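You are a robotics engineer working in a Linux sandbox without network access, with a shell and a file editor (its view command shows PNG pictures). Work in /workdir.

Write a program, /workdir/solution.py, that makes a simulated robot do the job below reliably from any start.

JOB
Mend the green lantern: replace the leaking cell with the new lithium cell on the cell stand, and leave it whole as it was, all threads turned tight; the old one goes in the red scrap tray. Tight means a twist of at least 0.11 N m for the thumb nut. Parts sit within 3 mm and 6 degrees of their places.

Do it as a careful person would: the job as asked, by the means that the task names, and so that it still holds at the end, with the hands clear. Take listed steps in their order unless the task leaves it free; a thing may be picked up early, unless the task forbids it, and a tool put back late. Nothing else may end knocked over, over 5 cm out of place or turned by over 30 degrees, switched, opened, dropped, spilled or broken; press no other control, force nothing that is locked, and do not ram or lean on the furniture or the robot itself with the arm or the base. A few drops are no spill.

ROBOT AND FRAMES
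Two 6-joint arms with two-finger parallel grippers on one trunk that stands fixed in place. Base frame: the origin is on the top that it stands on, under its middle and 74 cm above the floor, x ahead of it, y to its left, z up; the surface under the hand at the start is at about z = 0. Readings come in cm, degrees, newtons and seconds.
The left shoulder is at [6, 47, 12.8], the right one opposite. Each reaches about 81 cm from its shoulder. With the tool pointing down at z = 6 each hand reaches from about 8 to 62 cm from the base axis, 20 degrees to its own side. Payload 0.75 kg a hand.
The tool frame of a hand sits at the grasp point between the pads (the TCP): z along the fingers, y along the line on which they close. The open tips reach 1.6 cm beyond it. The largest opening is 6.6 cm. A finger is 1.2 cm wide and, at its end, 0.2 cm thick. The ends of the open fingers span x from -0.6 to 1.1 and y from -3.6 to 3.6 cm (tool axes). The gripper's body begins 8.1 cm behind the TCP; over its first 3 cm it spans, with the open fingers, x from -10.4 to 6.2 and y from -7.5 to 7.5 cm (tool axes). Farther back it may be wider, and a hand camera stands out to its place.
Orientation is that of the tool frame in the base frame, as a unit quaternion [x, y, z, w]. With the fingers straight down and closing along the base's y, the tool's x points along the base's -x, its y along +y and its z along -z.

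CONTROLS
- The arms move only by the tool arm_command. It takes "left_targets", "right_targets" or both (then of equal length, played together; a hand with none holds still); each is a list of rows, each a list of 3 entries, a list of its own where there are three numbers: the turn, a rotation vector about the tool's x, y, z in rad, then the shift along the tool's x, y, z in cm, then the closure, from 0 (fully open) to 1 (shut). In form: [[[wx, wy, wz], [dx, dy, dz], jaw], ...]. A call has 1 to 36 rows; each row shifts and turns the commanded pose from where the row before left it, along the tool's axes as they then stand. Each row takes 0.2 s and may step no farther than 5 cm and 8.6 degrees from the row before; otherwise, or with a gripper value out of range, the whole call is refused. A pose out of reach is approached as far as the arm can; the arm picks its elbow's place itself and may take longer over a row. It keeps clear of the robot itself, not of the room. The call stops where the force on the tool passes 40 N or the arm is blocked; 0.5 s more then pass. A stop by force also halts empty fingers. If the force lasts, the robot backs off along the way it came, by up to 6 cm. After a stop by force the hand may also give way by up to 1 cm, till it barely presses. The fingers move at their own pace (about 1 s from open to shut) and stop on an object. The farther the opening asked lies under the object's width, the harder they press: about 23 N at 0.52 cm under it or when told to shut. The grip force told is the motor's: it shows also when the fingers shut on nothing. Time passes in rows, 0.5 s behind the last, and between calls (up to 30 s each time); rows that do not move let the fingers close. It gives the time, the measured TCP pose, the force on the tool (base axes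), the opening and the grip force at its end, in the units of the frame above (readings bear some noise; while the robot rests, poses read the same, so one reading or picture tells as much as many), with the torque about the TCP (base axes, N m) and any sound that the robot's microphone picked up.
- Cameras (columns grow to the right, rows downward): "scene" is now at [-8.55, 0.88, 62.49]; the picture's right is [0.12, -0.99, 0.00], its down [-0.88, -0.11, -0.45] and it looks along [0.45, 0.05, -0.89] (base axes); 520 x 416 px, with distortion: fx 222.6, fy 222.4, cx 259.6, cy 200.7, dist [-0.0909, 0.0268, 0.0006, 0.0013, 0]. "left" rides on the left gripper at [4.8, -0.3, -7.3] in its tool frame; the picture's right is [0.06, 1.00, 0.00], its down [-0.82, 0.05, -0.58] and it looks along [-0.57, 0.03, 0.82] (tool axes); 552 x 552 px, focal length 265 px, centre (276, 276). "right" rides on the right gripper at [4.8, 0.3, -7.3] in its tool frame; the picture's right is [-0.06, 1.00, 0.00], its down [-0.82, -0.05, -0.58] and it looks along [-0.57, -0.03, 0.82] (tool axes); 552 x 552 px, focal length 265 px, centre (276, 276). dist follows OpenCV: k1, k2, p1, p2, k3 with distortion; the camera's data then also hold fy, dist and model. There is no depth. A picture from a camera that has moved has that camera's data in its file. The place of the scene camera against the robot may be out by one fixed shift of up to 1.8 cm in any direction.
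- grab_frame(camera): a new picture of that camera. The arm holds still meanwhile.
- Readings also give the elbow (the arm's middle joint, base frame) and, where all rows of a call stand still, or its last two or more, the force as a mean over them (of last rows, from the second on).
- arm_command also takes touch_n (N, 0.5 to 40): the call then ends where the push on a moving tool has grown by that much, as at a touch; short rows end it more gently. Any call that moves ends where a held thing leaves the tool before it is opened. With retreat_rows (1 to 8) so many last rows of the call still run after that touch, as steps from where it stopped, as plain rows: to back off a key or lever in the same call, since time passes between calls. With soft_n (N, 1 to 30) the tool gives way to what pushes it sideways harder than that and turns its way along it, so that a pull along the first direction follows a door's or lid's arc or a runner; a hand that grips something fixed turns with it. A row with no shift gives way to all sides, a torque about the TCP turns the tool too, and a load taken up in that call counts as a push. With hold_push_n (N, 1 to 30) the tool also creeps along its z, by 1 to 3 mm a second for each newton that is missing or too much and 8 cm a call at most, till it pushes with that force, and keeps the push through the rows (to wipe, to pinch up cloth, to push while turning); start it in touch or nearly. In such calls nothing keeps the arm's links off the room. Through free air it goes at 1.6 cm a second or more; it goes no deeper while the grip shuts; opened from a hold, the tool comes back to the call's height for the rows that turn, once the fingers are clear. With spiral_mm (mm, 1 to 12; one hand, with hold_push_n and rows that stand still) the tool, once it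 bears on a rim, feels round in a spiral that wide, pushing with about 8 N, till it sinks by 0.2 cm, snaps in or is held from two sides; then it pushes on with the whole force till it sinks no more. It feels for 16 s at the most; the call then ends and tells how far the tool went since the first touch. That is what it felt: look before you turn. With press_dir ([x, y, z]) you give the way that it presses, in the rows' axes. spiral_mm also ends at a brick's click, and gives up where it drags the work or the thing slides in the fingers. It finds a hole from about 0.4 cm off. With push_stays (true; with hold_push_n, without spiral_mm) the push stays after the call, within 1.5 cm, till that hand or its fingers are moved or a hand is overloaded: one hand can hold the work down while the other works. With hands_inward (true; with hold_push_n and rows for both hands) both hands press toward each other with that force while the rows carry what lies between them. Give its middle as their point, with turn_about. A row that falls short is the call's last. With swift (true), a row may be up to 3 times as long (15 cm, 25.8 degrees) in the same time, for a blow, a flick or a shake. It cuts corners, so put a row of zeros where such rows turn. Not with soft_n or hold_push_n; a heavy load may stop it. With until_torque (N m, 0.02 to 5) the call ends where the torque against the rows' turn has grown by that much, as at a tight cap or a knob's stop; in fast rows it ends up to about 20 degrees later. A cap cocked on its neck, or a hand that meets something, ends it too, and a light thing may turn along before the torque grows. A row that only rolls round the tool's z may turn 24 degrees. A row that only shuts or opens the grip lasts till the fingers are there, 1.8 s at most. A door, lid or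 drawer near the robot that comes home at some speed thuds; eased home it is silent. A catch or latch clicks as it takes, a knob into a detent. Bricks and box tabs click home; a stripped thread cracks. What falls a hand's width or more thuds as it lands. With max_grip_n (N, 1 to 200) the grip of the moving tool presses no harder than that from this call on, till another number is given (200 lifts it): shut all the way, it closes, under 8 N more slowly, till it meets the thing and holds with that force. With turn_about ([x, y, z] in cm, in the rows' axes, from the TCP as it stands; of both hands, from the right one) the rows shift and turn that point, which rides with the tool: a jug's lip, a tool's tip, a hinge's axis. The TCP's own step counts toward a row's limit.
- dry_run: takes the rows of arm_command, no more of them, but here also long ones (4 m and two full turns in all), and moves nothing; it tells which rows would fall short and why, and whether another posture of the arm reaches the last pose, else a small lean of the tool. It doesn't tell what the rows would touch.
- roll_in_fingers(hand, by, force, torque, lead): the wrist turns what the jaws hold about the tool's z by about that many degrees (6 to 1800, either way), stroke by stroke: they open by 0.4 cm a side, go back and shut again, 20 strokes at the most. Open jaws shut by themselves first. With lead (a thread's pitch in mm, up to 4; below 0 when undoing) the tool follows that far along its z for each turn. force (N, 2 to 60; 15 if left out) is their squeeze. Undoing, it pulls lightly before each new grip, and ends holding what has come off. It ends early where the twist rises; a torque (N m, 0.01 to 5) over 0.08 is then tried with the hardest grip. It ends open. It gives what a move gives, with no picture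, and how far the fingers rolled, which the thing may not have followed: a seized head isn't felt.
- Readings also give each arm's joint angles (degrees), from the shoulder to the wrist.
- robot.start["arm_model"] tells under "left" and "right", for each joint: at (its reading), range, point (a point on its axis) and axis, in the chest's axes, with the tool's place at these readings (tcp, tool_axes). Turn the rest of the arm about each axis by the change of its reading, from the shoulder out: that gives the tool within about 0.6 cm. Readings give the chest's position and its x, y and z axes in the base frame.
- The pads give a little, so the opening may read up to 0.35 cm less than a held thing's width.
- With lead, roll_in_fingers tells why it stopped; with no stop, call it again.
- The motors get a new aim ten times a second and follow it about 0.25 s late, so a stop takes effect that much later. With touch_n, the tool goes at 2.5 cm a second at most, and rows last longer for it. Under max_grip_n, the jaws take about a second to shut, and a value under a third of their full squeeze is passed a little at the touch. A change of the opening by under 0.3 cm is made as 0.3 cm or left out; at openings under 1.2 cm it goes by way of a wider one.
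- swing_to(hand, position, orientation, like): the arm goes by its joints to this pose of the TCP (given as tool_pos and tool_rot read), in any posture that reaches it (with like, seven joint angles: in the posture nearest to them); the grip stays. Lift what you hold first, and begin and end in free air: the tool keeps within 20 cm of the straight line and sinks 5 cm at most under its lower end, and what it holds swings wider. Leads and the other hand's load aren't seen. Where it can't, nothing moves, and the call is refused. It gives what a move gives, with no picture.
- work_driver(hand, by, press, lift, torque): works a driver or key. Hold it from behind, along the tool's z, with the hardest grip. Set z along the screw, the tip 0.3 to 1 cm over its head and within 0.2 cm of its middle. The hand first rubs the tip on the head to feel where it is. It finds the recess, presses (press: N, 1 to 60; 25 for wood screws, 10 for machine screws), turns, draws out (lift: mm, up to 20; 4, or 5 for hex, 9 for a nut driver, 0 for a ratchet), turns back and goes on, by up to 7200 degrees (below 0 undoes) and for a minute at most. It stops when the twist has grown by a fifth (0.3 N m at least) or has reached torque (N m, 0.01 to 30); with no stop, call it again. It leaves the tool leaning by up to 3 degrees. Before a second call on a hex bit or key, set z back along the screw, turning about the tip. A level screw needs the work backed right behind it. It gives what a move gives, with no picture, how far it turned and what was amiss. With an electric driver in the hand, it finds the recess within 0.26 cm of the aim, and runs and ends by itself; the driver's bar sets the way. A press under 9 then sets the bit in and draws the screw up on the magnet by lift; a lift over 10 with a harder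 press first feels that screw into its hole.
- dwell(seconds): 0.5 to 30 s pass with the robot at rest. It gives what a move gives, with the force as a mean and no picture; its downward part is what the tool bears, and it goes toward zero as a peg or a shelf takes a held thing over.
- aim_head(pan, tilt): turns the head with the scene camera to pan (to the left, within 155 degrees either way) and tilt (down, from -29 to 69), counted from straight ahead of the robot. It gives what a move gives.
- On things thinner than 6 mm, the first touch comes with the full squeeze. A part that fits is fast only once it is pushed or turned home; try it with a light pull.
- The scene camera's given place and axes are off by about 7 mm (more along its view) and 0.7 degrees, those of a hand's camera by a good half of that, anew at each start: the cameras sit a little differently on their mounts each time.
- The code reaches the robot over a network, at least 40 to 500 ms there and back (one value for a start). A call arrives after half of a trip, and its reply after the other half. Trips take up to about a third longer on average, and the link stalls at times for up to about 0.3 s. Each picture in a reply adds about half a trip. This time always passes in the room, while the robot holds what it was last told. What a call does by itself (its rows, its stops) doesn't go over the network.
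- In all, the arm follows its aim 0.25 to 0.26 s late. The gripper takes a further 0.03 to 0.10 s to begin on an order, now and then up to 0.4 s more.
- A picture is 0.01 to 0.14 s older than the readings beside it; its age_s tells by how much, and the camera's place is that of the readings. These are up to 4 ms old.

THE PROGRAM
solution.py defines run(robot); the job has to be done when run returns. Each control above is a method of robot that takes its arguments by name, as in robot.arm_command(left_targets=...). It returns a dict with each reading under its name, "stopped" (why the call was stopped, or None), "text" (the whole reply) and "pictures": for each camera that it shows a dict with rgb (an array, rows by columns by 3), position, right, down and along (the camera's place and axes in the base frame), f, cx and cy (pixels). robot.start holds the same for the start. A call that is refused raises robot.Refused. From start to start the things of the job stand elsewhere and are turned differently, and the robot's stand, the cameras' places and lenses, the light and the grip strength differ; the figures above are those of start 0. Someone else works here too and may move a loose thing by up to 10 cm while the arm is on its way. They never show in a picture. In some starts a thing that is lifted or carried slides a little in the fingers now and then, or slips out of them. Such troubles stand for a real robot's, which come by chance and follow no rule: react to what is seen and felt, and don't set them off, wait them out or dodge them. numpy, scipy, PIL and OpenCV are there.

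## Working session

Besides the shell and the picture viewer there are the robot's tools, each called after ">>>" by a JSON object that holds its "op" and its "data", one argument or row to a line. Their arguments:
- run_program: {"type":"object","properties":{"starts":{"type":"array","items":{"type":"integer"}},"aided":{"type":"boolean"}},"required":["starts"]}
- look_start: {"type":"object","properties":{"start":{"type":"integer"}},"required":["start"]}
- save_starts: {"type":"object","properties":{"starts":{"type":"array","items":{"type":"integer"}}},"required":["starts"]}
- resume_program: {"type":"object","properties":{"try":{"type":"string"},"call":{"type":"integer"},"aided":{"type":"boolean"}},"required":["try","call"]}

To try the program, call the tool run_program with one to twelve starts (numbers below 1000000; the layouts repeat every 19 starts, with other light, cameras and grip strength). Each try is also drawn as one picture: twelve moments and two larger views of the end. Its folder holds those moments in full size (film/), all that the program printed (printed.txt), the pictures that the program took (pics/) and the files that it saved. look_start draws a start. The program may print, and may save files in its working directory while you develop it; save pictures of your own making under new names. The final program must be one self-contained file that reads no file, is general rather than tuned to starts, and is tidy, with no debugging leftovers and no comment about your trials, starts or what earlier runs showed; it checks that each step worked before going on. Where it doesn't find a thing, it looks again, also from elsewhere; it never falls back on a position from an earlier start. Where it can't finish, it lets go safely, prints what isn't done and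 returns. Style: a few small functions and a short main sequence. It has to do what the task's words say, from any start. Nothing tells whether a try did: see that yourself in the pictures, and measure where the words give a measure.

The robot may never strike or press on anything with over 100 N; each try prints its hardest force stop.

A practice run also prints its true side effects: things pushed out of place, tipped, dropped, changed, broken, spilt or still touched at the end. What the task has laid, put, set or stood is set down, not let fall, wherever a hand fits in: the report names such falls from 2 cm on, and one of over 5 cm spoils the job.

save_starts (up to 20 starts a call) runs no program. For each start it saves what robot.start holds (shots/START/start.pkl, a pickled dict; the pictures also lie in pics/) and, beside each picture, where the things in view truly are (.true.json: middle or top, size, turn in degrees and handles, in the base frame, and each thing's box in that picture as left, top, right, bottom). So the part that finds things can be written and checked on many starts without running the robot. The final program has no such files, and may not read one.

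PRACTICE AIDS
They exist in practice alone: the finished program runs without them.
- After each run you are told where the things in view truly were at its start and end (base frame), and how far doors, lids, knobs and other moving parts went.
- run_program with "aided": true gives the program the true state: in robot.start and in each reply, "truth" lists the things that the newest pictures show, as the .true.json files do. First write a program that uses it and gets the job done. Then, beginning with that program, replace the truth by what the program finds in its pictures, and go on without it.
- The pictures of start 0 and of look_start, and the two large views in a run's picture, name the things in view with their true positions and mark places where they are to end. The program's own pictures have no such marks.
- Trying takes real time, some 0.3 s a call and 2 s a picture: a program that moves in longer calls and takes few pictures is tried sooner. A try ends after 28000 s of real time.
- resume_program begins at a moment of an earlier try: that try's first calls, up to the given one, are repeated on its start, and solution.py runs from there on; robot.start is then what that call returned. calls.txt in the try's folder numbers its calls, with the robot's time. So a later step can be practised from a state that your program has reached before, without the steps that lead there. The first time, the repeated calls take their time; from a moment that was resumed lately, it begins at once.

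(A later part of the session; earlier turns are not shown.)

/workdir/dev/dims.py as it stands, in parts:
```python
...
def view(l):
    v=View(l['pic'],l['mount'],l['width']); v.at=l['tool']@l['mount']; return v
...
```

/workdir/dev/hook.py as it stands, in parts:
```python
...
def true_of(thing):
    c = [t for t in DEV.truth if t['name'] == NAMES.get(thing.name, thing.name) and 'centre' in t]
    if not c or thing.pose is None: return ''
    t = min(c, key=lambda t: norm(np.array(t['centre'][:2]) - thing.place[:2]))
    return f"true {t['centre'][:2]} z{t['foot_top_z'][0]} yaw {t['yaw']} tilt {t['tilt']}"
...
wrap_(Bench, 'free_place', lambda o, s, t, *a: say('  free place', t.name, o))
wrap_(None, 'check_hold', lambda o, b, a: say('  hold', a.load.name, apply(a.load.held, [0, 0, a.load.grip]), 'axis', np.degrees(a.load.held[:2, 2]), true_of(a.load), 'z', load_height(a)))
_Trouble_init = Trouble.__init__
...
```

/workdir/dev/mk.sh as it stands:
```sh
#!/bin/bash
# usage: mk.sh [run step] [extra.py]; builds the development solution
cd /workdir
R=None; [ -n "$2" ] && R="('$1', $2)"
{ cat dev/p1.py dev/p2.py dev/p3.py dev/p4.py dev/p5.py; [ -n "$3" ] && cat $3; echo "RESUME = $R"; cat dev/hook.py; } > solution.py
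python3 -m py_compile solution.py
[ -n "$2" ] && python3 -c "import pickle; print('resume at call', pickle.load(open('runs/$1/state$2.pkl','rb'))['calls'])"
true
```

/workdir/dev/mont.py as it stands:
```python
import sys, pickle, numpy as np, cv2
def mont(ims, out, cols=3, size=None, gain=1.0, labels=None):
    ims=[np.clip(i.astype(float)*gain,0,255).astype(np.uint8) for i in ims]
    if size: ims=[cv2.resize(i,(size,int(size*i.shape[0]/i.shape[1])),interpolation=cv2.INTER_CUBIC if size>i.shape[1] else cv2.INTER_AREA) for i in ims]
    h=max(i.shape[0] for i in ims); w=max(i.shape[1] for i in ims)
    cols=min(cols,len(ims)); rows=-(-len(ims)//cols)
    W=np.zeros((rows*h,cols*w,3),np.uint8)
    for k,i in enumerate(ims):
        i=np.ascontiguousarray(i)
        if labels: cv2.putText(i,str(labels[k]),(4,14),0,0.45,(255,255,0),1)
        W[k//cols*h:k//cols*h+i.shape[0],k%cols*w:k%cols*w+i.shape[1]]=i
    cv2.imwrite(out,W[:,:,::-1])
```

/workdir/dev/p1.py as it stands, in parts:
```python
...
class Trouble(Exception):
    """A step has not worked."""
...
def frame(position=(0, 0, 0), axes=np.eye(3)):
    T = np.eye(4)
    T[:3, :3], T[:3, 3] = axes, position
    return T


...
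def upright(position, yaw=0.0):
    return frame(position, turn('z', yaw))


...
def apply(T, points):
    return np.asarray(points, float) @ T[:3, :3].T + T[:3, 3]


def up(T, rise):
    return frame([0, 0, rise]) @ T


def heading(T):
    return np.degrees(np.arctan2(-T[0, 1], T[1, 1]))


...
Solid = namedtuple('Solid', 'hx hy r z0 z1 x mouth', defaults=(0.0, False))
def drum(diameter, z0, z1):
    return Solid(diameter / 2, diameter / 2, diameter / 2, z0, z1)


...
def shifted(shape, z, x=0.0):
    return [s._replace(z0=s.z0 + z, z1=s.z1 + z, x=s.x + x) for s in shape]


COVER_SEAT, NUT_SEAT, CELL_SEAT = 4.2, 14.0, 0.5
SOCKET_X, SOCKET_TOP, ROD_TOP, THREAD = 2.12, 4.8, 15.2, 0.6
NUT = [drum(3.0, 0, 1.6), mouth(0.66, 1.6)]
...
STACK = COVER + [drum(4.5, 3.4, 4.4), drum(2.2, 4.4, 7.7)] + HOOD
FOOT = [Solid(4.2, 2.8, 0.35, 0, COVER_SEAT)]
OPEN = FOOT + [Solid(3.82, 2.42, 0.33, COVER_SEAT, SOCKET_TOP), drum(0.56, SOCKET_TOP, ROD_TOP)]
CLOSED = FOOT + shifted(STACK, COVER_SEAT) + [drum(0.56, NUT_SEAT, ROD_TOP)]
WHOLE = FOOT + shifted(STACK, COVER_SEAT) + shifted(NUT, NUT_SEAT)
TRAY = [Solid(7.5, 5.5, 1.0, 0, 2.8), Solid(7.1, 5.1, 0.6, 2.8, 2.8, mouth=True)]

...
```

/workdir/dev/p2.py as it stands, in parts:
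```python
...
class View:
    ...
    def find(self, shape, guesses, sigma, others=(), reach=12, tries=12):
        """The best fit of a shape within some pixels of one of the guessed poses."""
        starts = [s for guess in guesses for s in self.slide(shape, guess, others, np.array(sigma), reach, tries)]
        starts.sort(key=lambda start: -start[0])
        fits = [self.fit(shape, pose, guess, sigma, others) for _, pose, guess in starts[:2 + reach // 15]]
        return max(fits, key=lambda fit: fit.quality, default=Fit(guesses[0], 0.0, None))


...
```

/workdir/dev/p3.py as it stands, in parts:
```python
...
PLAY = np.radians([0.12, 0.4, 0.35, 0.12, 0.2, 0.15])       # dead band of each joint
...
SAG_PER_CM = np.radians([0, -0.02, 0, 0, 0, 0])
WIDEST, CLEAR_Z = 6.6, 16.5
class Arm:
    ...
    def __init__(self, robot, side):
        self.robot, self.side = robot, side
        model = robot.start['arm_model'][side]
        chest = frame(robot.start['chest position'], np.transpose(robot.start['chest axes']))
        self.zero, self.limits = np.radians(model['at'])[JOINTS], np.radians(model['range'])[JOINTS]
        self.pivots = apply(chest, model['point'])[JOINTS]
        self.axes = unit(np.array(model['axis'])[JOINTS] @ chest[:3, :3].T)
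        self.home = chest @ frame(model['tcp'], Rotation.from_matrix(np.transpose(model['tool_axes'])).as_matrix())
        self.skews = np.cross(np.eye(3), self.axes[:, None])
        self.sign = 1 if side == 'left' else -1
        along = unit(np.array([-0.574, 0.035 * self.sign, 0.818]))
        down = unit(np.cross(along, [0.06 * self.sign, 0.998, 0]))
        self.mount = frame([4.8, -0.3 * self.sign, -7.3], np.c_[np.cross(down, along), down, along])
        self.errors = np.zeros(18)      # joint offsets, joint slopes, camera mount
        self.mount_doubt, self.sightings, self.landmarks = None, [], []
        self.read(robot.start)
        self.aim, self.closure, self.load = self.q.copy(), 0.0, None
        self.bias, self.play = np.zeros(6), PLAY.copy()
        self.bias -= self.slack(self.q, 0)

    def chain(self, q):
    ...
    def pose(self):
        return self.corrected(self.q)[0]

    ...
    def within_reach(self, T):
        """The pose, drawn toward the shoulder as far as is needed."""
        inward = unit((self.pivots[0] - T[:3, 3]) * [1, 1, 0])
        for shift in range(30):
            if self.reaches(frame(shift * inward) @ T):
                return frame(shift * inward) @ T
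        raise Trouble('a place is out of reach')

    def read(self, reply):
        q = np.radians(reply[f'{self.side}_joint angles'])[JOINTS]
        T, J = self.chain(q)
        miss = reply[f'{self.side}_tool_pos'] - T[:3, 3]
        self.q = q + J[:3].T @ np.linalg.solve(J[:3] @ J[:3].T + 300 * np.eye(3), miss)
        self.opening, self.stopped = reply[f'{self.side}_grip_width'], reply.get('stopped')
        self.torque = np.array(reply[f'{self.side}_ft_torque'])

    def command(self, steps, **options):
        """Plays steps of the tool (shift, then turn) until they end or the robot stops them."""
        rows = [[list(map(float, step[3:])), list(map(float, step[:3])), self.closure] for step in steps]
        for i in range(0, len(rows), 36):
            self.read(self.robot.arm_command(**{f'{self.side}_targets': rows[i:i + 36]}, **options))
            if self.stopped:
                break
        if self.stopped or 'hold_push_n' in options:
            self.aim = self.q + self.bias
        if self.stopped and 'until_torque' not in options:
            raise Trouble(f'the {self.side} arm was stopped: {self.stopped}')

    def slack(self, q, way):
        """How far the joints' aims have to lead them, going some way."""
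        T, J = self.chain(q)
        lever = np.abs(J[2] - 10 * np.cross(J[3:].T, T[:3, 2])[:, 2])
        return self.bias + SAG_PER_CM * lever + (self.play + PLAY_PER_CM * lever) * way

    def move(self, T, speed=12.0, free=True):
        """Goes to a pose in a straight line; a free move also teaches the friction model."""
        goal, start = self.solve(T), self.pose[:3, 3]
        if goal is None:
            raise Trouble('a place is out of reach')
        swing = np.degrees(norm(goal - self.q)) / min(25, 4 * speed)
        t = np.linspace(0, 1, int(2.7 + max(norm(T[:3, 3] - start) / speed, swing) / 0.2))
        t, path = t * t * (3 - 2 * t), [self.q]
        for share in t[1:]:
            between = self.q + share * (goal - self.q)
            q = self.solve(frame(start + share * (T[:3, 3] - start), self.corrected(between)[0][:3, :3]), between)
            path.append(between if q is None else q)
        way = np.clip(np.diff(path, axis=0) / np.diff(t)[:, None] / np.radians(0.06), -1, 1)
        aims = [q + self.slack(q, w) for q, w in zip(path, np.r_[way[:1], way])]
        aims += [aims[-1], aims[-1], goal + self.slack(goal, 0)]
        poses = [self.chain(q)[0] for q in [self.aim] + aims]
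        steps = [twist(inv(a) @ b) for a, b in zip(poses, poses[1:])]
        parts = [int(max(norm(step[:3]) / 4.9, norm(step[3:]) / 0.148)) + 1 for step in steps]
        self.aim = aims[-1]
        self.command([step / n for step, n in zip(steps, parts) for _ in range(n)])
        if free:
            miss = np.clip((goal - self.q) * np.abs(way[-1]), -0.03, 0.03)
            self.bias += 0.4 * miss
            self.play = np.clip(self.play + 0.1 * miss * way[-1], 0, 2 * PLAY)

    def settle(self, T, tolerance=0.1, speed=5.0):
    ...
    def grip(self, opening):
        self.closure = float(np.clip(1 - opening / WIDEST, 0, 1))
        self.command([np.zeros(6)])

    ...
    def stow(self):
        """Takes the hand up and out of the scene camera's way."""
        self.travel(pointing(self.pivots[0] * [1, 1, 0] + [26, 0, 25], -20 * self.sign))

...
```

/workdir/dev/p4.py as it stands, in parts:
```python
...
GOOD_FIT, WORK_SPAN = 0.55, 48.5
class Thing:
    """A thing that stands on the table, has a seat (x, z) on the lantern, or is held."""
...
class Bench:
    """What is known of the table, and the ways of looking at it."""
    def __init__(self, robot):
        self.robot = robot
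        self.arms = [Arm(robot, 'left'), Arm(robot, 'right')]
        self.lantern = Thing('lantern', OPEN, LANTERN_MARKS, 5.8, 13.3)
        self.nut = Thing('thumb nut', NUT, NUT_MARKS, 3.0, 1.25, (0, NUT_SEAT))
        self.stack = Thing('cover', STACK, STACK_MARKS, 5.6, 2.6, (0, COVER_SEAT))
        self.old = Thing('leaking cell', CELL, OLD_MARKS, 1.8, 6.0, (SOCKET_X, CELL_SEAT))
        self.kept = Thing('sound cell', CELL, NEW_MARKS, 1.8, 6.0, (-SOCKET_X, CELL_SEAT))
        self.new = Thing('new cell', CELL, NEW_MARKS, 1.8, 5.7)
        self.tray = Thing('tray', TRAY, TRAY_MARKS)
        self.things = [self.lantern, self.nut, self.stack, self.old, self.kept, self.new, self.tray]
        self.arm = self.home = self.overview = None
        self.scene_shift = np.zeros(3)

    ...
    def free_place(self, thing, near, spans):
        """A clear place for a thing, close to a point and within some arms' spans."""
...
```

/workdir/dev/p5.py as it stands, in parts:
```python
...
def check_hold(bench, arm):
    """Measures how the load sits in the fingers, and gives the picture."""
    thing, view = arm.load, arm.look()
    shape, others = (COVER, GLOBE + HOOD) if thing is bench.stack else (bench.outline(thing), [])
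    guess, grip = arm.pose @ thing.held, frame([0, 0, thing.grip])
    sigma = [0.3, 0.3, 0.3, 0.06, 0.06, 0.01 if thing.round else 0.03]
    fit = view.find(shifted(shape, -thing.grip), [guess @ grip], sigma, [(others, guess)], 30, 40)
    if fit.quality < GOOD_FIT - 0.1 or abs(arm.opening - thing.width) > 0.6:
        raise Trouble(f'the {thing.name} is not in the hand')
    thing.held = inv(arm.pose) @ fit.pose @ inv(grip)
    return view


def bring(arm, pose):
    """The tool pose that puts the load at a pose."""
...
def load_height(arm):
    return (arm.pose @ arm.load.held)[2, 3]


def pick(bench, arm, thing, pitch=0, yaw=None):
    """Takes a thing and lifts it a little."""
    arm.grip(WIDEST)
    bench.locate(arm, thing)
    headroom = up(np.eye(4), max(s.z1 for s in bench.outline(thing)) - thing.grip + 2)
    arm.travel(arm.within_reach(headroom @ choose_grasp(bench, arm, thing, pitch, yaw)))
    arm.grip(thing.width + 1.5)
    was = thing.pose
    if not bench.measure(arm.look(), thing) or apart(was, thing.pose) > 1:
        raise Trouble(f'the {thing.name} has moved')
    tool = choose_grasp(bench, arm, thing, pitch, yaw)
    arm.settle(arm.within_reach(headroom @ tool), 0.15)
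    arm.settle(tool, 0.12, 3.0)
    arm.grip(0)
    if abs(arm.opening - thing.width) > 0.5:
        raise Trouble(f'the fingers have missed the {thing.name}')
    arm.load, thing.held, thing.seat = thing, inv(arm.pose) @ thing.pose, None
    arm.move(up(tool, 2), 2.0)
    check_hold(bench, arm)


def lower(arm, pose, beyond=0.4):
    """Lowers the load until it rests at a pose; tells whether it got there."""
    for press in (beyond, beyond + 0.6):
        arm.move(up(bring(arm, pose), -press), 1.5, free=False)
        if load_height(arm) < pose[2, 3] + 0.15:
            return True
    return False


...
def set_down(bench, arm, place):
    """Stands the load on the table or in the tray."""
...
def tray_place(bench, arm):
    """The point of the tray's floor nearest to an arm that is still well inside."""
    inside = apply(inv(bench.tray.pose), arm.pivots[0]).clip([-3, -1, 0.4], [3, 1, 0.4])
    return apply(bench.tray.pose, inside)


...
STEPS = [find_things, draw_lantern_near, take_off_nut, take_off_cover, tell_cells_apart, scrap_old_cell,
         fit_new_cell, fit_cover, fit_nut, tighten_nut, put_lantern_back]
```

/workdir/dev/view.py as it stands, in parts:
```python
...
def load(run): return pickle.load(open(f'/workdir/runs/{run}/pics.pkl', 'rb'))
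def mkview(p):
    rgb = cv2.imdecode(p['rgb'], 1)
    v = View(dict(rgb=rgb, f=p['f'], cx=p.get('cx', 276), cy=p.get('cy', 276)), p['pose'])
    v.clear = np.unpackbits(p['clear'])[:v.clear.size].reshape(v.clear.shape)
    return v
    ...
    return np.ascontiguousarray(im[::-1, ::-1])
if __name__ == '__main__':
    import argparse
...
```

View /tmp/v.png

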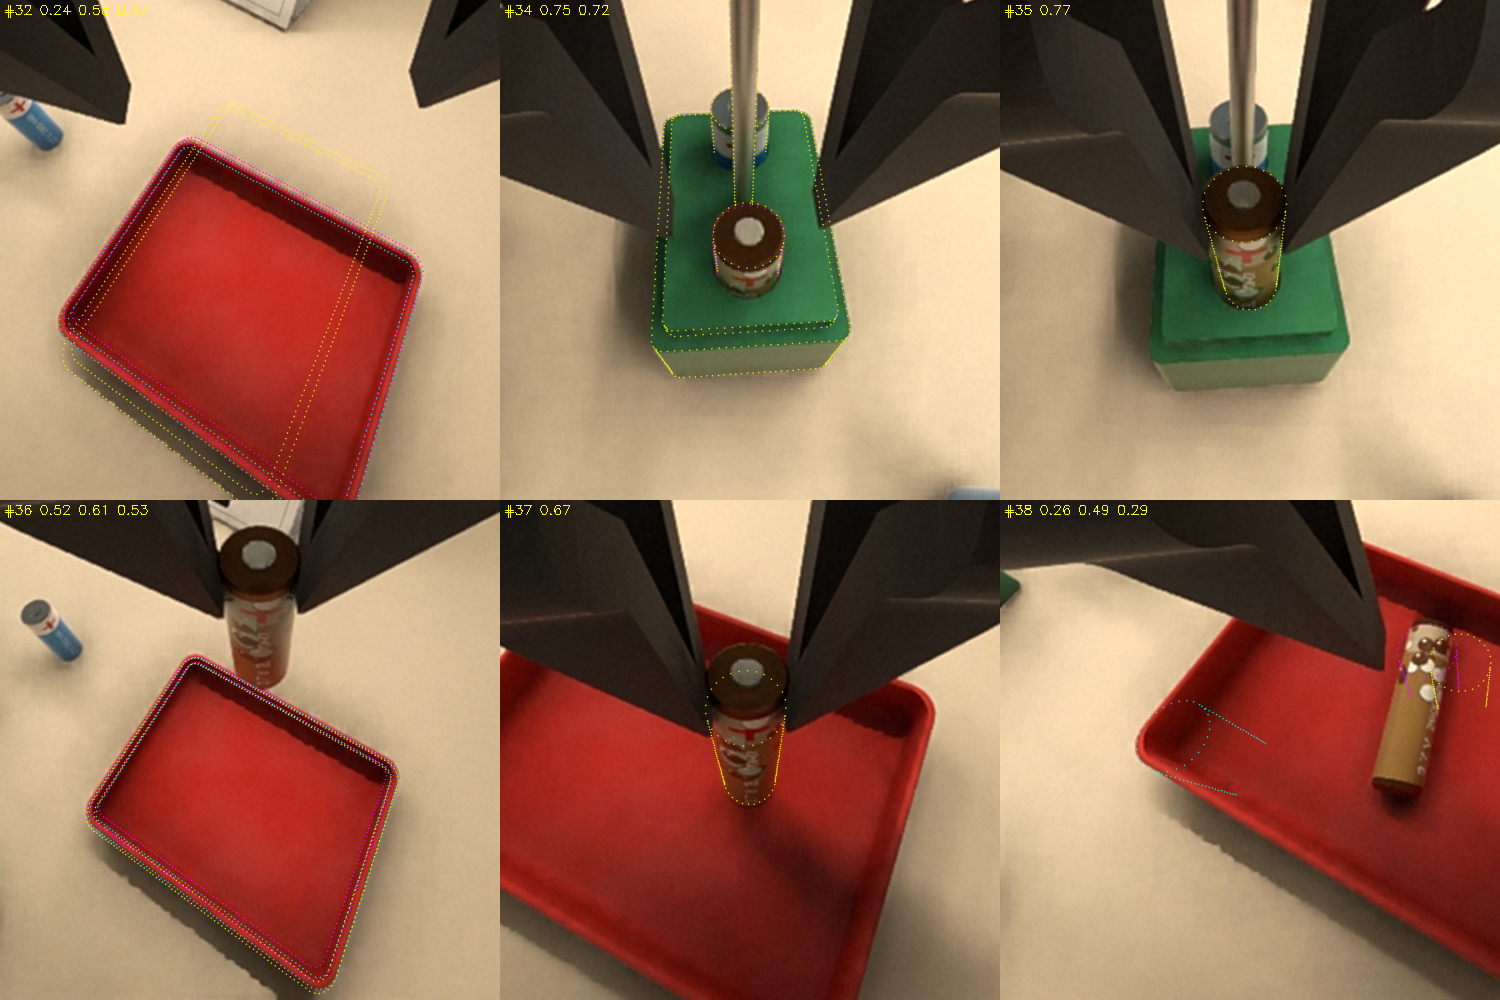

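```bash
cd /workdir && cat > dev/t9.py <<'EOF'
import sys; sys.argv=sys.argv[:1]
exec(open('/workdir/dev/view.py').read().split("if __name__")[0])
P=load('018_start5')
# tray dimensions: scan
for n in (32,36):
    v=mkview(P[n]); guess=upright([32.4,-30.1,-0.05],90)
    best=[]
    for name,shape in dict(
        a=[Solid(7.5,5.5,1.0,0,2.8), Solid(7.1,5.1,0.6,2.8,2.8,mouth=True)],
        b=[Solid(7.5,5.5,0.6,0,2.8), Solid(7.2,5.2,0.3,2.8,2.8,mouth=True)],
        c=[Solid(7.5,5.5,0.8,0,2.8)],
        d=[Solid(7.5,5.5,0.8,2.7,2.7,mouth=True)],
        e=[Solid(7.5,5.5,0.8,2.65,2.65,mouth=True),Solid(7.1,5.1,0.5,2.65,2.65,mouth=True)],
        f=[Solid(7.5,5.5,0.8,2.65,2.65,mouth=True),Solid(7.15,5.15,0.5,2.65,2.65,mouth=True)],
        ).items():
        f=v.find(shape,[guess],[.4,.4,.15,.005,.005,.15],[],14); print(n,name,round(f.quality,2),f.pose[:3,3].round(2),round(heading(f.pose),1))
EOF
python3 dev/t9.py; python3 dev/view.py 018_start5 /tmp/v.png 32 34 35 --crop 75 --size 600 --nofit
```

```text
32 a 0.46 [ 32.25 -30.18  -0.22] 90.2
32 b 0.64 [ 32.24 -30.19  -0.2 ] 90.2
32 c 0.81 [ 32.25 -30.18  -0.22] 90.2
32 d 0.82 [ 32.24 -30.18  -0.12] 90.2
32 e 0.39 [ 3.233e+01 -3.022e+01  2.000e-02] 89.1
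32 f 0.52 [ 32.23 -30.2   -0.07] 90.3
36 a 0.52 [ 32.15 -30.19  -0.27] 90.2
36 b 0.7 [ 32.26 -30.2   -0.38] 90.3
36 c 0.87 [ 32.27 -30.19  -0.4 ] 90.3
36 d 0.88 [ 32.26 -30.19  -0.31] 90.4
36 e 0.52 [ 32.15 -30.19  -0.14] 90.2
36 f 0.6 [ 32.21 -30.21  -0.2 ] 90.4
```

```bash
cd /workdir && python3 - <<'EOF'
import re
def sub(path, a, b, n=1):
    s=open(path).read(); assert s.count(a)>=1, (path,a); open(path,'w').write(s.replace(a,b) if n==0 else s.replace(a,b,n))
sub('dev/p1.py', "TRAY = [Solid(7.5, 5.5, 1.0, 0, 2.8), Solid(7.1, 5.1, 0.6, 2.8, 2.8, mouth=True)]", "TRAY, TRAY_FLOOR = [Solid(7.5, 5.5, 0.8, 0, 2.7)], 0.4")
sub('dev/p1.py', """FOOT = [Solid(4.2, 2.8, 0.35, 0, COVER_SEAT)]
OPEN = FOOT + [Solid(3.82, 2.42, 0.33, COVER_SEAT, SOCKET_TOP), drum(0.56, SOCKET_TOP, ROD_TOP)]
CLOSED = FOOT + shifted(STACK, COVER_SEAT) + [drum(0.56, NUT_SEAT, ROD_TOP)]
WHOLE = FOOT + shifted(STACK, COVER_SEAT) + shifted(NUT, NUT_SEAT)
""", """BASE = [Solid(4.2, 2.8, 0.35, 0, COVER_SEAT), Solid(3.82, 2.42, 0.33, COVER_SEAT, SOCKET_TOP),
        drum(0.56, SOCKET_TOP, ROD_TOP)]
""")
sub('dev/p4.py', "Thing('lantern', OPEN,", "Thing('lantern', BASE,")
sub('dev/p3.py', """        self.aim, self.closure, self.load = self.q.copy(), 0.0, None
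        self.bias, self.play = np.zeros(6), PLAY.copy()
        self.bias -= self.slack(self.q, 0)
""", """        self.aim, self.aim_doubt = self.q.copy(), 1.0       # the commanded pose cannot be read
        self.play, self.closure, self.load = PLAY.copy(), 0.0, None
""")
sub('dev/p3.py', "            self.aim = self.q + self.bias\n", "            self.aim, self.aim_doubt = self.q.copy(), 1.0\n")
sub('dev/p3.py', "return self.bias + SAG_PER_CM", "return SAG_PER_CM")
sub('dev/p3.py', """            self.bias += 0.4 * miss
            self.play = np.clip(self.play + 0.1 * miss * way[-1], 0, 2 * PLAY)
""", """            self.aim = self.aim - (0.4 + 0.5 * self.aim_doubt) * miss
            self.play = np.clip(self.play + 0.1 * (1 - self.aim_doubt) * miss * way[-1], 0, 2 * PLAY)
            self.aim_doubt /= 3
""")
sub('dev/p5.py', """    guess, grip = arm.pose @ thing.held, frame([0, 0, thing.grip])
    sigma = [0.3, 0.3, 0.3, 0.06, 0.06, 0.01 if thing.round else 0.03]
    fit = view.find(shifted(shape, -thing.grip), [guess @ grip], sigma, [(others, guess)], 30, 40)
    if fit.quality < GOOD_FIT - 0.1 or abs(arm.opening - thing.width) > 0.6:
        raise Trouble(f'the {thing.name} is not in the hand')
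    thing.held = inv(arm.pose) @ fit.pose @ inv(grip)
    return view
""", """    guess, grip = arm.pose @ thing.held, frame([0, 0, thing.grip])
    shape, others = shifted(shape, -thing.grip), [(others, guess)] + bench.others(thing)
    firm = view.find(shape, [guess @ grip], [0.06, 0.06, 0.06, 0.008, 0.008, 0.01], others, 2, 1)
    slid = view.find(shape, [guess @ grip], [0.3, 0.3, 0.3, 0.06, 0.06, 0.01], others, 30, 40)
    if max(firm.quality, slid.quality) < GOOD_FIT - 0.1 or abs(arm.opening - thing.width) > 0.6:
        raise Trouble(f'the {thing.name} is not in the hand')
    if slid.quality > firm.quality + 0.12:
        thing.held = inv(arm.pose) @ slid.pose @ inv(grip)
    return view
""")
sub('dev/p5.py', """    arm.load, thing.held, thing.seat = thing, inv(arm.pose) @ thing.pose, None
""", """    held = inv(arm.pose) @ thing.pose
    arm.load, thing.held, thing.seat = thing, frame([0, -apply(held, [0, 0, thing.grip])[1], 0]) @ held, None
""")
sub('dev/p5.py', "def lower(arm, pose, beyond=0.4):", "def lower(arm, pose, beyond=0.3):")
sub('dev/p5.py', "(beyond, beyond + 0.6)", "(beyond, beyond + 0.4)")
sub('dev/p5.py', """    inside = apply(inv(bench.tray.pose), arm.pivots[0]).clip([-3, -1, 0.4], [3, 1, 0.4])
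    return apply(bench.tray.pose, inside)
""", """    inside = apply(inv(bench.tray.pose), arm.pivots[0]).clip([-3, -1, 0], [3, 1, 0])
    return np.r_[apply(bench.tray.pose, inside)[:2], TRAY_FLOOR]
""")
s=open('dev/p5.py').read().rstrip('\n')+'''


def recover(bench):
    """Frees the hands: stands down what they hold, and takes them up."""
    for arm in bench.arms:
        if arm.load and abs(arm.opening - arm.load.width) < 0.6:
            arm.move(arm.within_reach(up(arm.pose, max(0.0, CLEAR_Z - load_height(arm)))), 3.0)
            set_down(bench, arm, bench.free_place(arm.load, arm.pose[:3, 3], [(arm, WORK_SPAN)]))
        if arm.load:
            arm.load.held = arm.load = None
        arm.grip(arm.opening + 1.5)
        arm.move(arm.within_reach(up(arm.pose, max(0.0, CLEAR_Z + 3 - arm.pose[2, 3]))), 4.0)


def attempt(bench, step, tries=3):
    for k in range(tries):
        try:
            if k:
                recover(bench)
            step(bench)
            return True
        except (Trouble, bench.robot.Refused) as trouble:
            print(f'Trying to {step.__doc__}: {trouble}.')
    return False


def run(robot):
    bench, steps = Bench(robot), list(STEPS)
    while steps and attempt(bench, steps[0]):
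        steps.pop(0)
    print('Not done: ' + '; '.join(step.__doc__ for step in steps) + '.' if steps else 'The lantern is mended.')
    attempt(bench, recover)
    for arm in bench.arms:
        arm.stow()
'''
open('dev/p5.py','w').write(s)
# hook: log the held thing against the truth
sub('dev/hook.py', "true_of(a.load), 'z', load_height(a)))", "true_of(a.load), 'est', (a.pose @ a.load.held @ frame([0, 0, a.load.shape[0].z1 / 2]))[:3, 3], 'z', load_height(a), 'w', a.opening))")
EOF
dev/mk.sh
```

```text
(no output)
```

>>> {"op": "run_program", "data": {
  "starts": [5,1,4],
  "aided": true
}}

```text
start 5: the program ran to its end; ended at 1048 s after 510 calls; force stops 0; side effects: none; picture: runs/019_start5/film.png
truly, at the start (base frame, cm): lantern base middle [26.3, -6.7, 7.6], turned -95.0 degrees; lithium cell middle [34.4, -13.9, 3.3], turned 84.0 degrees; cell cover middle [26.3, -6.7, 5.9], turned -95.0 degrees; reflector disc middle [26.3, -6.7, 8.1], turned -95.0 degrees; diode tower middle [26.3, -6.7, 10.3], turned -95.0 degrees; lantern globe middle [26.3, -6.7, 10.1], turned -95.0 degrees; lantern hood middle [26.3, -6.7, 13.0], turned -95.0 degrees; thumb nut middle [26.3, -6.7, 14.8], turned -95.0 degrees; red scrap tray top [32.5, -30.0, 0.4], turned -90.0 degrees; scrap tray middle [32.5, -30.0, 1.4], turned -90.0 degrees; light bulb middle [25.0, -53.0, 2.9], turned -8.0 degrees; cell stand middle [32.0, 20.0, 1.0], turned -90.0 degrees
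truly, at the end (base frame, cm): lantern base middle [27.5, -5.8, 7.6], turned -75.0 degrees; lithium cell middle [27.0, -3.8, 3.8], turned -75.0 degrees; lithium cell middle [28.0, -7.8, 3.8], turned 138.0 degrees; cell cover middle [14.4, -10.0, 1.7], turned -103.0 degrees; reflector disc middle [14.4, -10.0, 3.9], turned -103.0 degrees; lantern globe middle [14.3, -10.0, 5.9], turned -103.0 degrees; lantern hood middle [14.4, -10.0, 8.8], turned -103.0 degrees; thumb nut middle [19.7, -19.8, 0.8], turned -1.0 degrees; leaking cell middle [31.3, -33.2, 3.7], turned -151.0 degrees; red scrap tray top [32.5, -30.0, 0.4], turned -90.0 degrees; light bulb middle [25.0, -53.0, 2.9], turned -8.0 degrees; scrap tray middle [32.5, -30.0, 1.4], turned -90.0 degrees; cell stand middle [32.0, 20.0, 1.0], turned -90.0 degrees
Trying to put the cover back with all that stands on it: the cover does not go home.
Trying to put the cover back with all that stands on it: the cover does not go home.
Trying to put the cover back with all that stands on it: the cover does not go home.
Not done: put the cover back with all that stands on it; put the thumb nut on the rod; turn the thumb nut tight; stand the lantern where it was.

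start 1: the program ran to its end; ended at 1486 s after 633 calls; force stops 0; side effects: none; picture: runs/019_start1/film.png
truly, at the start (base frame, cm): lantern base middle [26.8, 8.4, 7.6], turned -51.0 degrees; lithium cell middle [24.6, 18.1, 3.3], turned -48.0 degrees; cell cover middle [26.8, 8.4, 5.9], turned -51.0 degrees; reflector disc middle [26.8, 8.4, 8.1], turned -51.0 degrees; diode tower middle [26.8, 8.4, 10.3], turned -51.0 degrees; lantern globe middle [26.8, 8.4, 10.1], turned -51.0 degrees; lantern hood middle [26.8, 8.4, 13.0], turned -51.0 degrees; thumb nut middle [26.8, 8.4, 14.8], turned -51.0 degrees; red scrap tray top [34.0, -9.5, 0.4], turned 58.0 degrees; cell stand middle [32.0, 25.0, 1.0], turned -90.0 degrees; scrap tray middle [34.0, -9.5, 1.4], turned 58.0 degrees; travel adapter middle [45.0, 12.0, 2.3], turned -82.0 degrees; leaflet middle [60.3, 11.9, 13.3], turned -86.0 degrees
truly, at the end (base frame, cm): lantern base middle [27.4, 5.4, 7.6], turned -138.0 degrees; lithium cell middle [29.0, 6.8, 3.8], turned -138.0 degrees; lithium cell middle [19.0, -3.3, 0.9], turned -40.0 degrees; cell cover middle [14.8, 11.5, 1.7], turned -77.0 degrees; reflector disc middle [14.8, 11.5, 3.9], turned -77.0 degrees; lantern globe middle [14.9, 11.5, 5.9], turned -77.0 degrees; lantern hood middle [14.8, 11.6, 8.8], turned -77.0 degrees; thumb nut middle [19.8, 21.8, 0.8], turned -81.0 degrees; leaking cell middle [31.2, -11.6, 3.7], turned 55.0 degrees; red scrap tray top [34.0, -9.5, 0.4], turned 58.0 degrees; light bulb middle [25.0, -48.0, 2.9], turned -8.0 degrees; cell stand middle [32.0, 25.0, 1.0], turned -90.0 degrees; travel adapter middle [45.0, 12.0, 2.3], turned -82.0 degrees; scrap tray middle [34.0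, -9.5, 1.4], turned 58.0 degrees
Trying to put the leaking cell in the tray: the leaking cell does not stand where it was put.
Trying to put the new cell in the lantern: the new cell has moved.
Trying to put the cover back with all that stands on it: the lantern has moved.
Trying to put the cover back with all that stands on it: the cover does not go home.
Trying to put the cover back with all that stands on it: the cover does not go home.
Not done: put the cover back with all that stands on it; put the thumb nut on the rod; turn the thumb nut tight; stand the lantern where it was.

start 4: the program ran to its end; ended at 658 s after 338 calls; force stops 0; side effects: none; picture: runs/019_start4/film.png
truly, at the start (base frame, cm): lantern base middle [31.5, 8.9, 7.6], turned -136.0 degrees; lithium cell middle [29.8, 16.8, 3.3], turned -18.0 degrees; cell cover middle [31.5, 8.9, 5.9], turned -136.0 degrees; reflector disc middle [31.5, 8.9, 8.1], turned -136.0 degrees; diode tower middle [31.5, 8.9, 10.3], turned -136.0 degrees; lantern globe middle [31.5, 8.9, 10.1], turned -136.0 degrees; lantern hood middle [31.5, 8.9, 13.0], turned -136.0 degrees; thumb nut middle [31.5, 8.9, 14.8], turned -136.0 degrees; red scrap tray top [32.5, -25.0, 0.4], turned -90.0 degrees; cell stand middle [32.0, 25.0, 1.0], turned -90.0 degrees; travel adapter middle [45.0, 12.0, 2.3], turned -82.0 degrees; scrap tray middle [32.5, -25.0, 1.4], turned -90.0 degrees; leaflet middle [59.0, -5.3, 13.3], turned -92.0 degrees
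truly, at the end (base frame, cm): lantern base middle [31.7, 8.4, 7.6], turned -133.0 degrees; lithium cell middle [33.2, 10.0, 3.8], turned -133.0 degrees; lithium cell middle [29.8, 16.8, 3.3], turned -18.0 degrees; cell cover middle [18.3, 13.2, 1.7], turned -71.0 degrees; reflector disc middle [18.3, 13.2, 3.9], turned -71.0 degrees; lantern globe middle [18.4, 13.2, 5.9], turned -71.0 degrees; lantern hood middle [18.3, 13.2, 8.8], turned -71.0 degrees; thumb nut middle [23.6, 20.8, 0.8], turned -51.0 degrees; leaking cell middle [22.9, -2.6, 3.3], turned 108.0 degrees; red scrap tray top [32.5, -25.0, 0.4], turned -90.0 degrees; light bulb middle [25.0, -48.0, 2.9], turned -8.0 degrees; scrap tray middle [32.5, -25.0, 1.4], turned -90.0 degrees; cell stand middle [32.0, 25.0, 1.0], turned -90.0 degrees; travel adapter middle [45.0, 12.0, 2.3], turned -82.0 degrees
Trying to put the leaking cell in the tray: the leaking cell has moved.
Trying to put the leaking cell in the tray: the leaking cell has moved.
Trying to put the leaking cell in the tray: the leaking cell has moved.
Not done: put the leaking cell in the tray; put the new cell in the lantern; put the cover back with all that stands on it; put the thumb nut on the rod; turn the thumb nut tight; stand the lantern where it was.
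```

```bash
cd /workdir && cat > dev/lg.sh <<'EOF'
#!/bin/bash
# usage: lg.sh run nth-trouble lines-before [lines-after]
f=/workdir/runs/$1/log.txt; n=$(grep -n "TROUBLE\|CRASH" $f | sed -n "${2}p" | cut -d: -f1)
sed -n "$((n-$3)),$((n+${4:-0}))p" $f | cut -c1-200 | sed 's/  */ /g'
EOF
chmod +x dev/lg.sh; dev/lg.sh 019_start5 1 42; echo; dev/lg.sh 019_start4 1 12
```

```text
 321 r move [27.32 -5.92 19.5 ] err [0.01 0.1 0.25] [-0.1 -0.3 -0.1] F [-0.2, 0.7, 1.0] w 3.35
 322 r move [27.36 -5.88 19. ] err [0.01 0.04 0.06] [ 0.1 0. -0.1] F [1.1, 0.7, 0.5] w 3.35
 324 fit #55 n5 q 0.73 [27.35 -5.82 -0.13] d [-0.01 0.06 -0. ] yaw 104.92 lean 0.23
 324 pinpoint [27.34 -5.84 -0.22] 105.05 true [27.5, -5.9] z0.0 yaw -75.0 tilt 0
 325 r grip 6.6 -> 6.6 0.1 [27.35 -5.82 19.05]
 326 r move [ 14.61 -11.85 19.5 ] err [ 0.02 0.02 -0.06] [ 0.3 -0.3 -0. ] F [-0.5, 0.5, -1.4] w 6.6
 328 fit #56 n5 q 0.89 [ 14.63 -11.81 0.03] d [ 0.02 0.04 -0.01] yaw 76.25 lean 0.16
 328 measure cover True [ 14.63 -11.81 0.03] 76.25 None true [14.7, -11.8] z0.0 yaw -104.0 tilt 0
 329 r move [ 14.69 -11.57 12.73] err [0.06 0.06 0.09] [ 0.1 -0.1 -0.1] F [-0.3, -1.7, -1.1] w 6.6
 330 r grip 7.1 -> 6.6 0.0 [ 14.76 -11.51 12.83]
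 332 fit #57 n5 q 0.8 [ 14.59 -11.83 0.05] d [-0.04 -0.02 0.02] yaw 76.18 lean 0.21
 332 measure cover True [ 14.6 -11.83 0.05] 76.18 None true [14.7, -11.8] z0.0 yaw -104.0 tilt 0
 333 r move [ 14.66 -11.59 12.75] err [ 0.03 0.02 -0. ] [ 0. -0.1 0.2] F [0.8, 1.8, 1.1] w 6.6
 334 r move [ 14.66 -11.59 3.55] err [0.01 0.06 0.05] [ 0.1 0. -0.2] F [-0.4, 0.0, 0.0] w 6.6
 335 r grip 0 -> 5.5 32.8 [ 14.65 -11.5 3.61]
 336 r move [ 14.66 -11.59 5.55] err [ 0.06 -0.11 -0.26] [0. 0.3 0.2] F [-0.8, -0.9, -2.6] w 5.5
 338 fit #58 n1 q 0.99 [ 14.65 -12.08 4.31] d [-0.01 -0.06 -0.05] yaw 75.9 lean 0.34
 338 fit #58 n1 q 0.99 [ 14.65 -12.08 4.31] d [-0.01 -0.06 -0.05] yaw 75.89 lean 0.43
 338 hold cover [0.34 0. 0.96] axis [ 0.01 -0.02] true [14.8, -12.0] z1.7 yaw -104.0 tilt 0 est [ 14.66 -12.02 3.46] z 1.76 w 5.5
 339 r move [ 14.74 -11.69 20.06] err [ 0.05 -0.09 -0.16] [0. 0.3 0.1] F [0.8, 0.4, -2.6] w 5.5
 340 r move [27.25 -5.52 19.84] err [-0.11 0.06 0.04] [-0.1 0.1 -0. ] F [0.4, 1.0, -1.5] w 5.5
 342 fit #59 n1 q 0.98 [27.26 -5.83 18.87] d [ 0.02 -0.06 -0.05] yaw 105.04 lean 0.22
 342 fit #59 n1 q 0.99 [27.27 -5.83 18.87] d [ 0.02 -0.06 -0.06] yaw 105.04 lean 0.37
 342 hold cover [0.34 0. 0.96] axis [ 0.01 -0.02] true [27.3, -5.8] z16.2 yaw -75.0 tilt 0 est [27.24 -5.78 18.03] z 16.33 w 5.5
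 342 fit #59 n5 q 0.88 [27.36 -5.8 -0.18] d [0.03 0.04 0.04] yaw 105.06 lean 0.39
 343 r move [27.25 -5.52 16.64] err [-0.05 -0.01 -0.17] [-0.2 0.1 -0. ] F [-0.4, -1.3, -2.7] w 5.48
 345 fit #60 n1 q 0.92 [27.31 -5.94 15.49] d [ 0.02 -0.06 -0.05] yaw 105.05 lean 0.36
 345 fit #60 n1 q 0.94 [27.31 -5.94 15.49] d [ 0.02 -0.06 -0.05] yaw 105.05 lean 0.57
 345 hold cover [0.34 0. 0.96] axis [ 0.01 -0.02] true [27.4, -5.9] z12.8 yaw -75.0 tilt 0 est [27.28 -5.88 14.64] z 12.94 w 5.48
 346 r move [27.25 -5.52 16.04] err [-0.01 0.08 0.14] [ 0. -0.2 0. ] F [-1.5, -1.2, -3.2] w 5.48
 347 r move [27.25 -5.52 16.04] err [-0.03 0.05 0.14] [-0.1 -0.1 0. ] F [-0.5, -0.4, -1.9] w 5.48
 348 r move [27.25 -5.52 16.04] err [0.06 0.01 0.09] [0.1 0. 0. ] F [0.1, 0.1, -2.4] w 5.48
 349 r move [27.25 -5.52 16.04] err [ 0.01 -0.09 -0.13] [-0. 0.2 0. ] F [-1.2, -3.5, -3.2] w 5.48
 350 r move [27.25 -5.52 16.04] err [0.04 0.02 0.08] [0.1 0. 0. ] F [-1.4, -2.6, -3.5] w 5.48
 351 r PUSH [27.25 -5.52 14.14] err [0.03 0.1 0.05] [-0.1 -0.1 -0. ] F [-0.6, 0.5, -1.8] w 5.48
 352 r PUSH [27.25 -5.52 9.04] err [0.01 0.04 0.03] [ 0.1 -0.1 -0.1] F [-0.7, -1.9, -2.1] w 5.48
 354 fit #61 n1 q 0.99 [27.38 -5.85 8.08] d [ 0.02 -0.06 -0.05] yaw 105.15 lean 0.11
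 354 fit #61 n1 q 0.99 [27.38 -5.85 8.07] d [ 0.02 -0.06 -0.05] yaw 105.15 lean 0.2
 354 hold cover [0.34 0. 0.96] axis [ 0.01 -0.02] true [27.5, -5.8] z5.5 yaw -75.0 tilt 0 est [27.36 -5.78 7.23] z 5.53 w 5.48
 355 r move [27.25 -5.52 8.74] err [-0.05 0.05 0.08] [-0.1 -0. -0.1] F [-0.2, -0.6, -2.0] w 5.48
 356 r PUSH [27.25 -5.52 7.24] err [0.01 0.08 0.54] [ 0.2 -0.3 -0.1] F [1.0, -0.7, 9.6] w 5.48
 357 r PUSH [27.25 -5.52 6.84] err [0.02 0.08 0.93] [ 0.3 -0.7 -0. ] F [-0.9, -1.7, 10.8] w 5.48
 357 TROUBLE the cover does not go home

 288 measure leaking cell False [23.07 -2.06 -0.51] -70.75 None true [22.9, -2.6] z0.0 yaw 108.0 tilt 0
 289 r move [23.07 -2.06 19.5 ] err [ 0.05 -0.07 -0.31] [-0.3 0.6 0.1] F [-0.3, 1.3, -0.3] w 6.6
 291 fit #50 n1 q 0.67 [24.05 -2.06 -0.46] d [0.99 0. 0.06] yaw -70.75 lean 0.04
 291 measure leaking cell True [24.05 -2.06 -0.46] -70.75 None true [22.9, -2.6] z0.0 yaw 108.0 tilt 0
 292 r move [24.14 -1.83 19.5 ] err [ 0.08 -0.04 0.04] [ 0.2 -0. -0. ] F [-0.9, -1.5, -1.6] w 6.6
 293 r move [24.14 -1.83 8.91] err [ 0.05 0. -0.03] [-0. 0.1 -0.1] F [-1.2, -1.9, -1.7] w 6.6
 294 r grip 3.3 -> 3.3 0.1 [24.26 -1.88 8.91]
 296 fit #51 n1 q 0.48 [24.12 -2.01 -0.4 ] d [0.07 0.05 0.06] yaw -70.75 lean 0.05
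 296 spot [24. -2.5 0. ] 0.75
 296 fit #51 n1 wide q 0.5 [24.09 -2.08 0.08] d [ 0.04 -0.02 0.54] yaw -70.75 lean 0.15
 296 fit #51 n1 wide q 0.51 [24.06 -2.14 0.27] d [0.06 0.36 0.27] yaw -70.75 lean 0.14
 296 measure leaking cell False [24.05 -2.06 -0.46] -70.75 None true [22.9, -2.6] z0.0 yaw 108.0 tilt 0
 296 TROUBLE the leaking cell has moved
```

```bash
cd /workdir && python3 dev/view.py 019_start4 /tmp/v.png 49 50 51 --crop 70 --size 500 --which 0 && grep "measure leak\|measure new\|hold leak\|hold new\|TROUBLE\|calibrated" runs/019_start4/log.txt runs/019_start1/log.txt | cut -d: -f2 | sed 's/  */ /g' | cut -c1-170
```

```text
 36 calibrated left [-0. 0.23 -0.17 -4.01 3.07 -2.26 0.14 0.94 0.9 0.15 0.81 0.21] [31.35 9.81 0. ] 44.95 true [31.5, 8.9] z0.0 yaw -136.0 tilt 0
 222 measure leaking cell True [30.19 7.74 0.31] 48.07 [-2.12 0.5 ] true [30.3, 6.9] z0.5 yaw -133.0 tilt 0
 227 measure leaking cell True [30.14 7.62 0.35] 48.58 [-2.12 0.5 ] true [30.3, 6.9] z0.5 yaw -133.0 tilt 0
 233 hold leaking cell [ 0.3 -0. 0.83] axis [ 2.46 -0.35] true [30.4, 6.9] z2.1 yaw -133.0 tilt 0 est [30.24 7.68 5.35] z 2.12 w 1.64
 238 hold leaking cell [0.01 0.01 1.17] axis [ 0.01 -0.16] true [22.9, -2.7] z1.9 yaw 108.0 tilt 2 est [23.1 -2.19 4.68] z 1.45 w 1.64
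 246 measure leaking cell True [23.07 -2.06 -0.51] -70.75 None true [22.9, -2.6] z0.0 yaw 108.0 tilt 0
 281 calibrated right [-0. 0.42 -1.46 -2. -1.12 -3.3 0.55 -0.98 -0.38 0.73 -0.98 -0.04] [ 33.97 -24.89 0. ] 88.94 true [32.5, -25.0] z0.0 yaw -90.0 tilt 0
 288 measure leaking cell False [23.07 -2.06 -0.51] -70.75 None true [22.9, -2.6] z0.0 yaw 108.0 tilt 0
 291 measure leaking cell True [24.05 -2.06 -0.46] -70.75 None true [22.9, -2.6] z0.0 yaw 108.0 tilt 0
 296 measure leaking cell False [24.05 -2.06 -0.46] -70.75 None true [22.9, -2.6] z0.0 yaw 108.0 tilt 0
 296 TROUBLE the leaking cell has moved
 308 measure leaking cell True [24.14 -2.1 -0.43] -70.75 None true [22.9, -2.6] z0.0 yaw 108.0 tilt 0
 312 measure leaking cell False [24.14 -2.1 -0.43] -70.75 None true [22.9, -2.6] z0.0 yaw 108.0 tilt 0
 312 TROUBLE the leaking cell has moved
 324 measure leaking cell False [24.14 -2.1 -0.43] -70.75 None true [22.9, -2.6] z0.0 yaw 108.0 tilt 0
 327 measure leaking cell True [24.01 -2.08 -0.4 ] -70.75 None true [22.9, -2.6] z0.0 yaw 108.0 tilt 0
 332 measure leaking cell False [24.01 -2.08 -0.4 ] -70.75 None true [22.9, -2.6] z0.0 yaw 108.0 tilt 0
 332 TROUBLE the leaking cell has moved
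 36 calibrated left [ 0. 0.35 -0.64 -0.48 1.71 1.29 0.07 0.15 0.27 0.22 0.04 0.04] [26.59 8.41 0. ] -50.34 true [26.8, 8.4] z0.0 yaw -51.0 tilt 0
 254 measure leaking cell True [25.47 4.02 0.3 ] -137.51 [2.12 0.5 ] true [25.7, 4.0] z0.5 yaw -138.0 tilt 0
 259 measure leaking cell True [25.39 3.91 0.49] -137.52 [2.12 0.5 ] true [25.7, 4.0] z0.5 yaw -138.0 tilt 0
 265 hold leaking cell [ 0.23 -0.02 1. ] axis [3.91 2.59] true [25.7, 4.1] z2.2 yaw -138.0 tilt 0 est [25.65 4.02 5.53] z 2.3 w 1.65
 270 hold leaking cell [0.07 0. 1.34] axis [ 0.09 -0.06] true [16.3, -3.8] z1.6 yaw 101.0 tilt 5 est [16.06 -3.94 4.72] z 1.49 w 1.65
 277 measure leaking cell False [16.14 -4.02 -0.22] 101.14 None true [16.3, -3.9] z0.0 yaw 101.0 tilt 0
 277 TROUBLE the leaking cell does not stand where it was put
 315 calibrated right [-0. -0.15 -1.43 1.4 1.09 -2.68 0.24 -0.18 0.09 -0.31 -0.38 -0.15] [33.75 -8.9 0. ] 58.66 true [34.0, -9.5] z0.0 yaw 58.0 tilt 0
 322 measure leaking cell True [15.87 -3.52 -0.24] 101.14 None true [16.3, -3.9] z0.0 yaw 101.0 tilt 0
 327 measure leaking cell True [16.01 -3.47 0.24] 101.14 None true [16.3, -3.9] z0.0 yaw 101.0 tilt 0
 333 hold leaking cell [0.29 0. 0.98] axis [-0.08 -0.22] true [16.4, -4.0] z1.6 yaw 101.0 tilt 0 est [16. -3.6 5.1] z 1.86 w 1.65
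 341 hold leaking cell [0.29 0. 0.98] axis [-0.08 -0.22] true [31.2, -11.6] z2.1 yaw 54.0 tilt 0 est [ 31.05 -11.11 5.67] z 2.44 w 1.65
 349 measure leaking cell True [ 31.13 -11.08 0.73] 54.24 None true [31.2, -11.6] z0.4 yaw 55.0 tilt 0
 370 measure new cell False [24.24 18.21 0. ] -0.0 None true [24.6, 18.1] z0.0 yaw -48.0 tilt 0
 373 measure new cell False [24.24 18.21 0. ] -0.0 None true [24.6, 18.1] z0.0 yaw -48.0 tilt 0
 380 measure new cell True [24.31 18.22 -0.02] -0.0 None true [24.6, 18.1] z0.0 yaw -48.0 tilt 0
 385 measure new cell False [24.31 18.22 -0.02] -0.0 None true [24.6, 18.1] z0.0 yaw -48.0 tilt 0
 385 TROUBLE the new cell has moved
 407 measure new cell True [24.35 18.16 -0.13] -0.0 None true [24.6, 18.1] z0.0 yaw -48.0 tilt 0
 412 measure new cell True [24.38 18.18 -0.29] 0.0 None true [24.6, 18.1] z0.0 yaw -48.0 tilt 0
 418 hold new cell [0.29 0. 0.94] axis [-0.22 0.04] true [24.4, 18.2] z1.7 yaw -48.0 tilt 1 est [24.22 18.21 4.64] z 1.41 w 1.65
 422 hold new cell [0.29 0. 0.94] axis [-0.22 0.04] true [25.8, 4.0] z16.8 yaw 2.0 tilt 0 est [25.63 4.03 19.74] z 16.5 w 1.65
 425 hold new cell [0.66 0. 1.45] axis [ 0.86 -0.4 ] true [25.8, 4.0] z6.1 yaw 2.0 tilt 1 est [25.34 3.78 8.54] z 5.3 w 1.65
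 445 measure new cell True [25.49 4.28 0.32] -137.33 [2.12 0.5 ] true [29.0, 6.9] z0.5 yaw -138.0 tilt 0
 477 TROUBLE the lantern has moved
 544 TROUBLE the cover does not go home
 611 TROUBLE the cover does not go home
```

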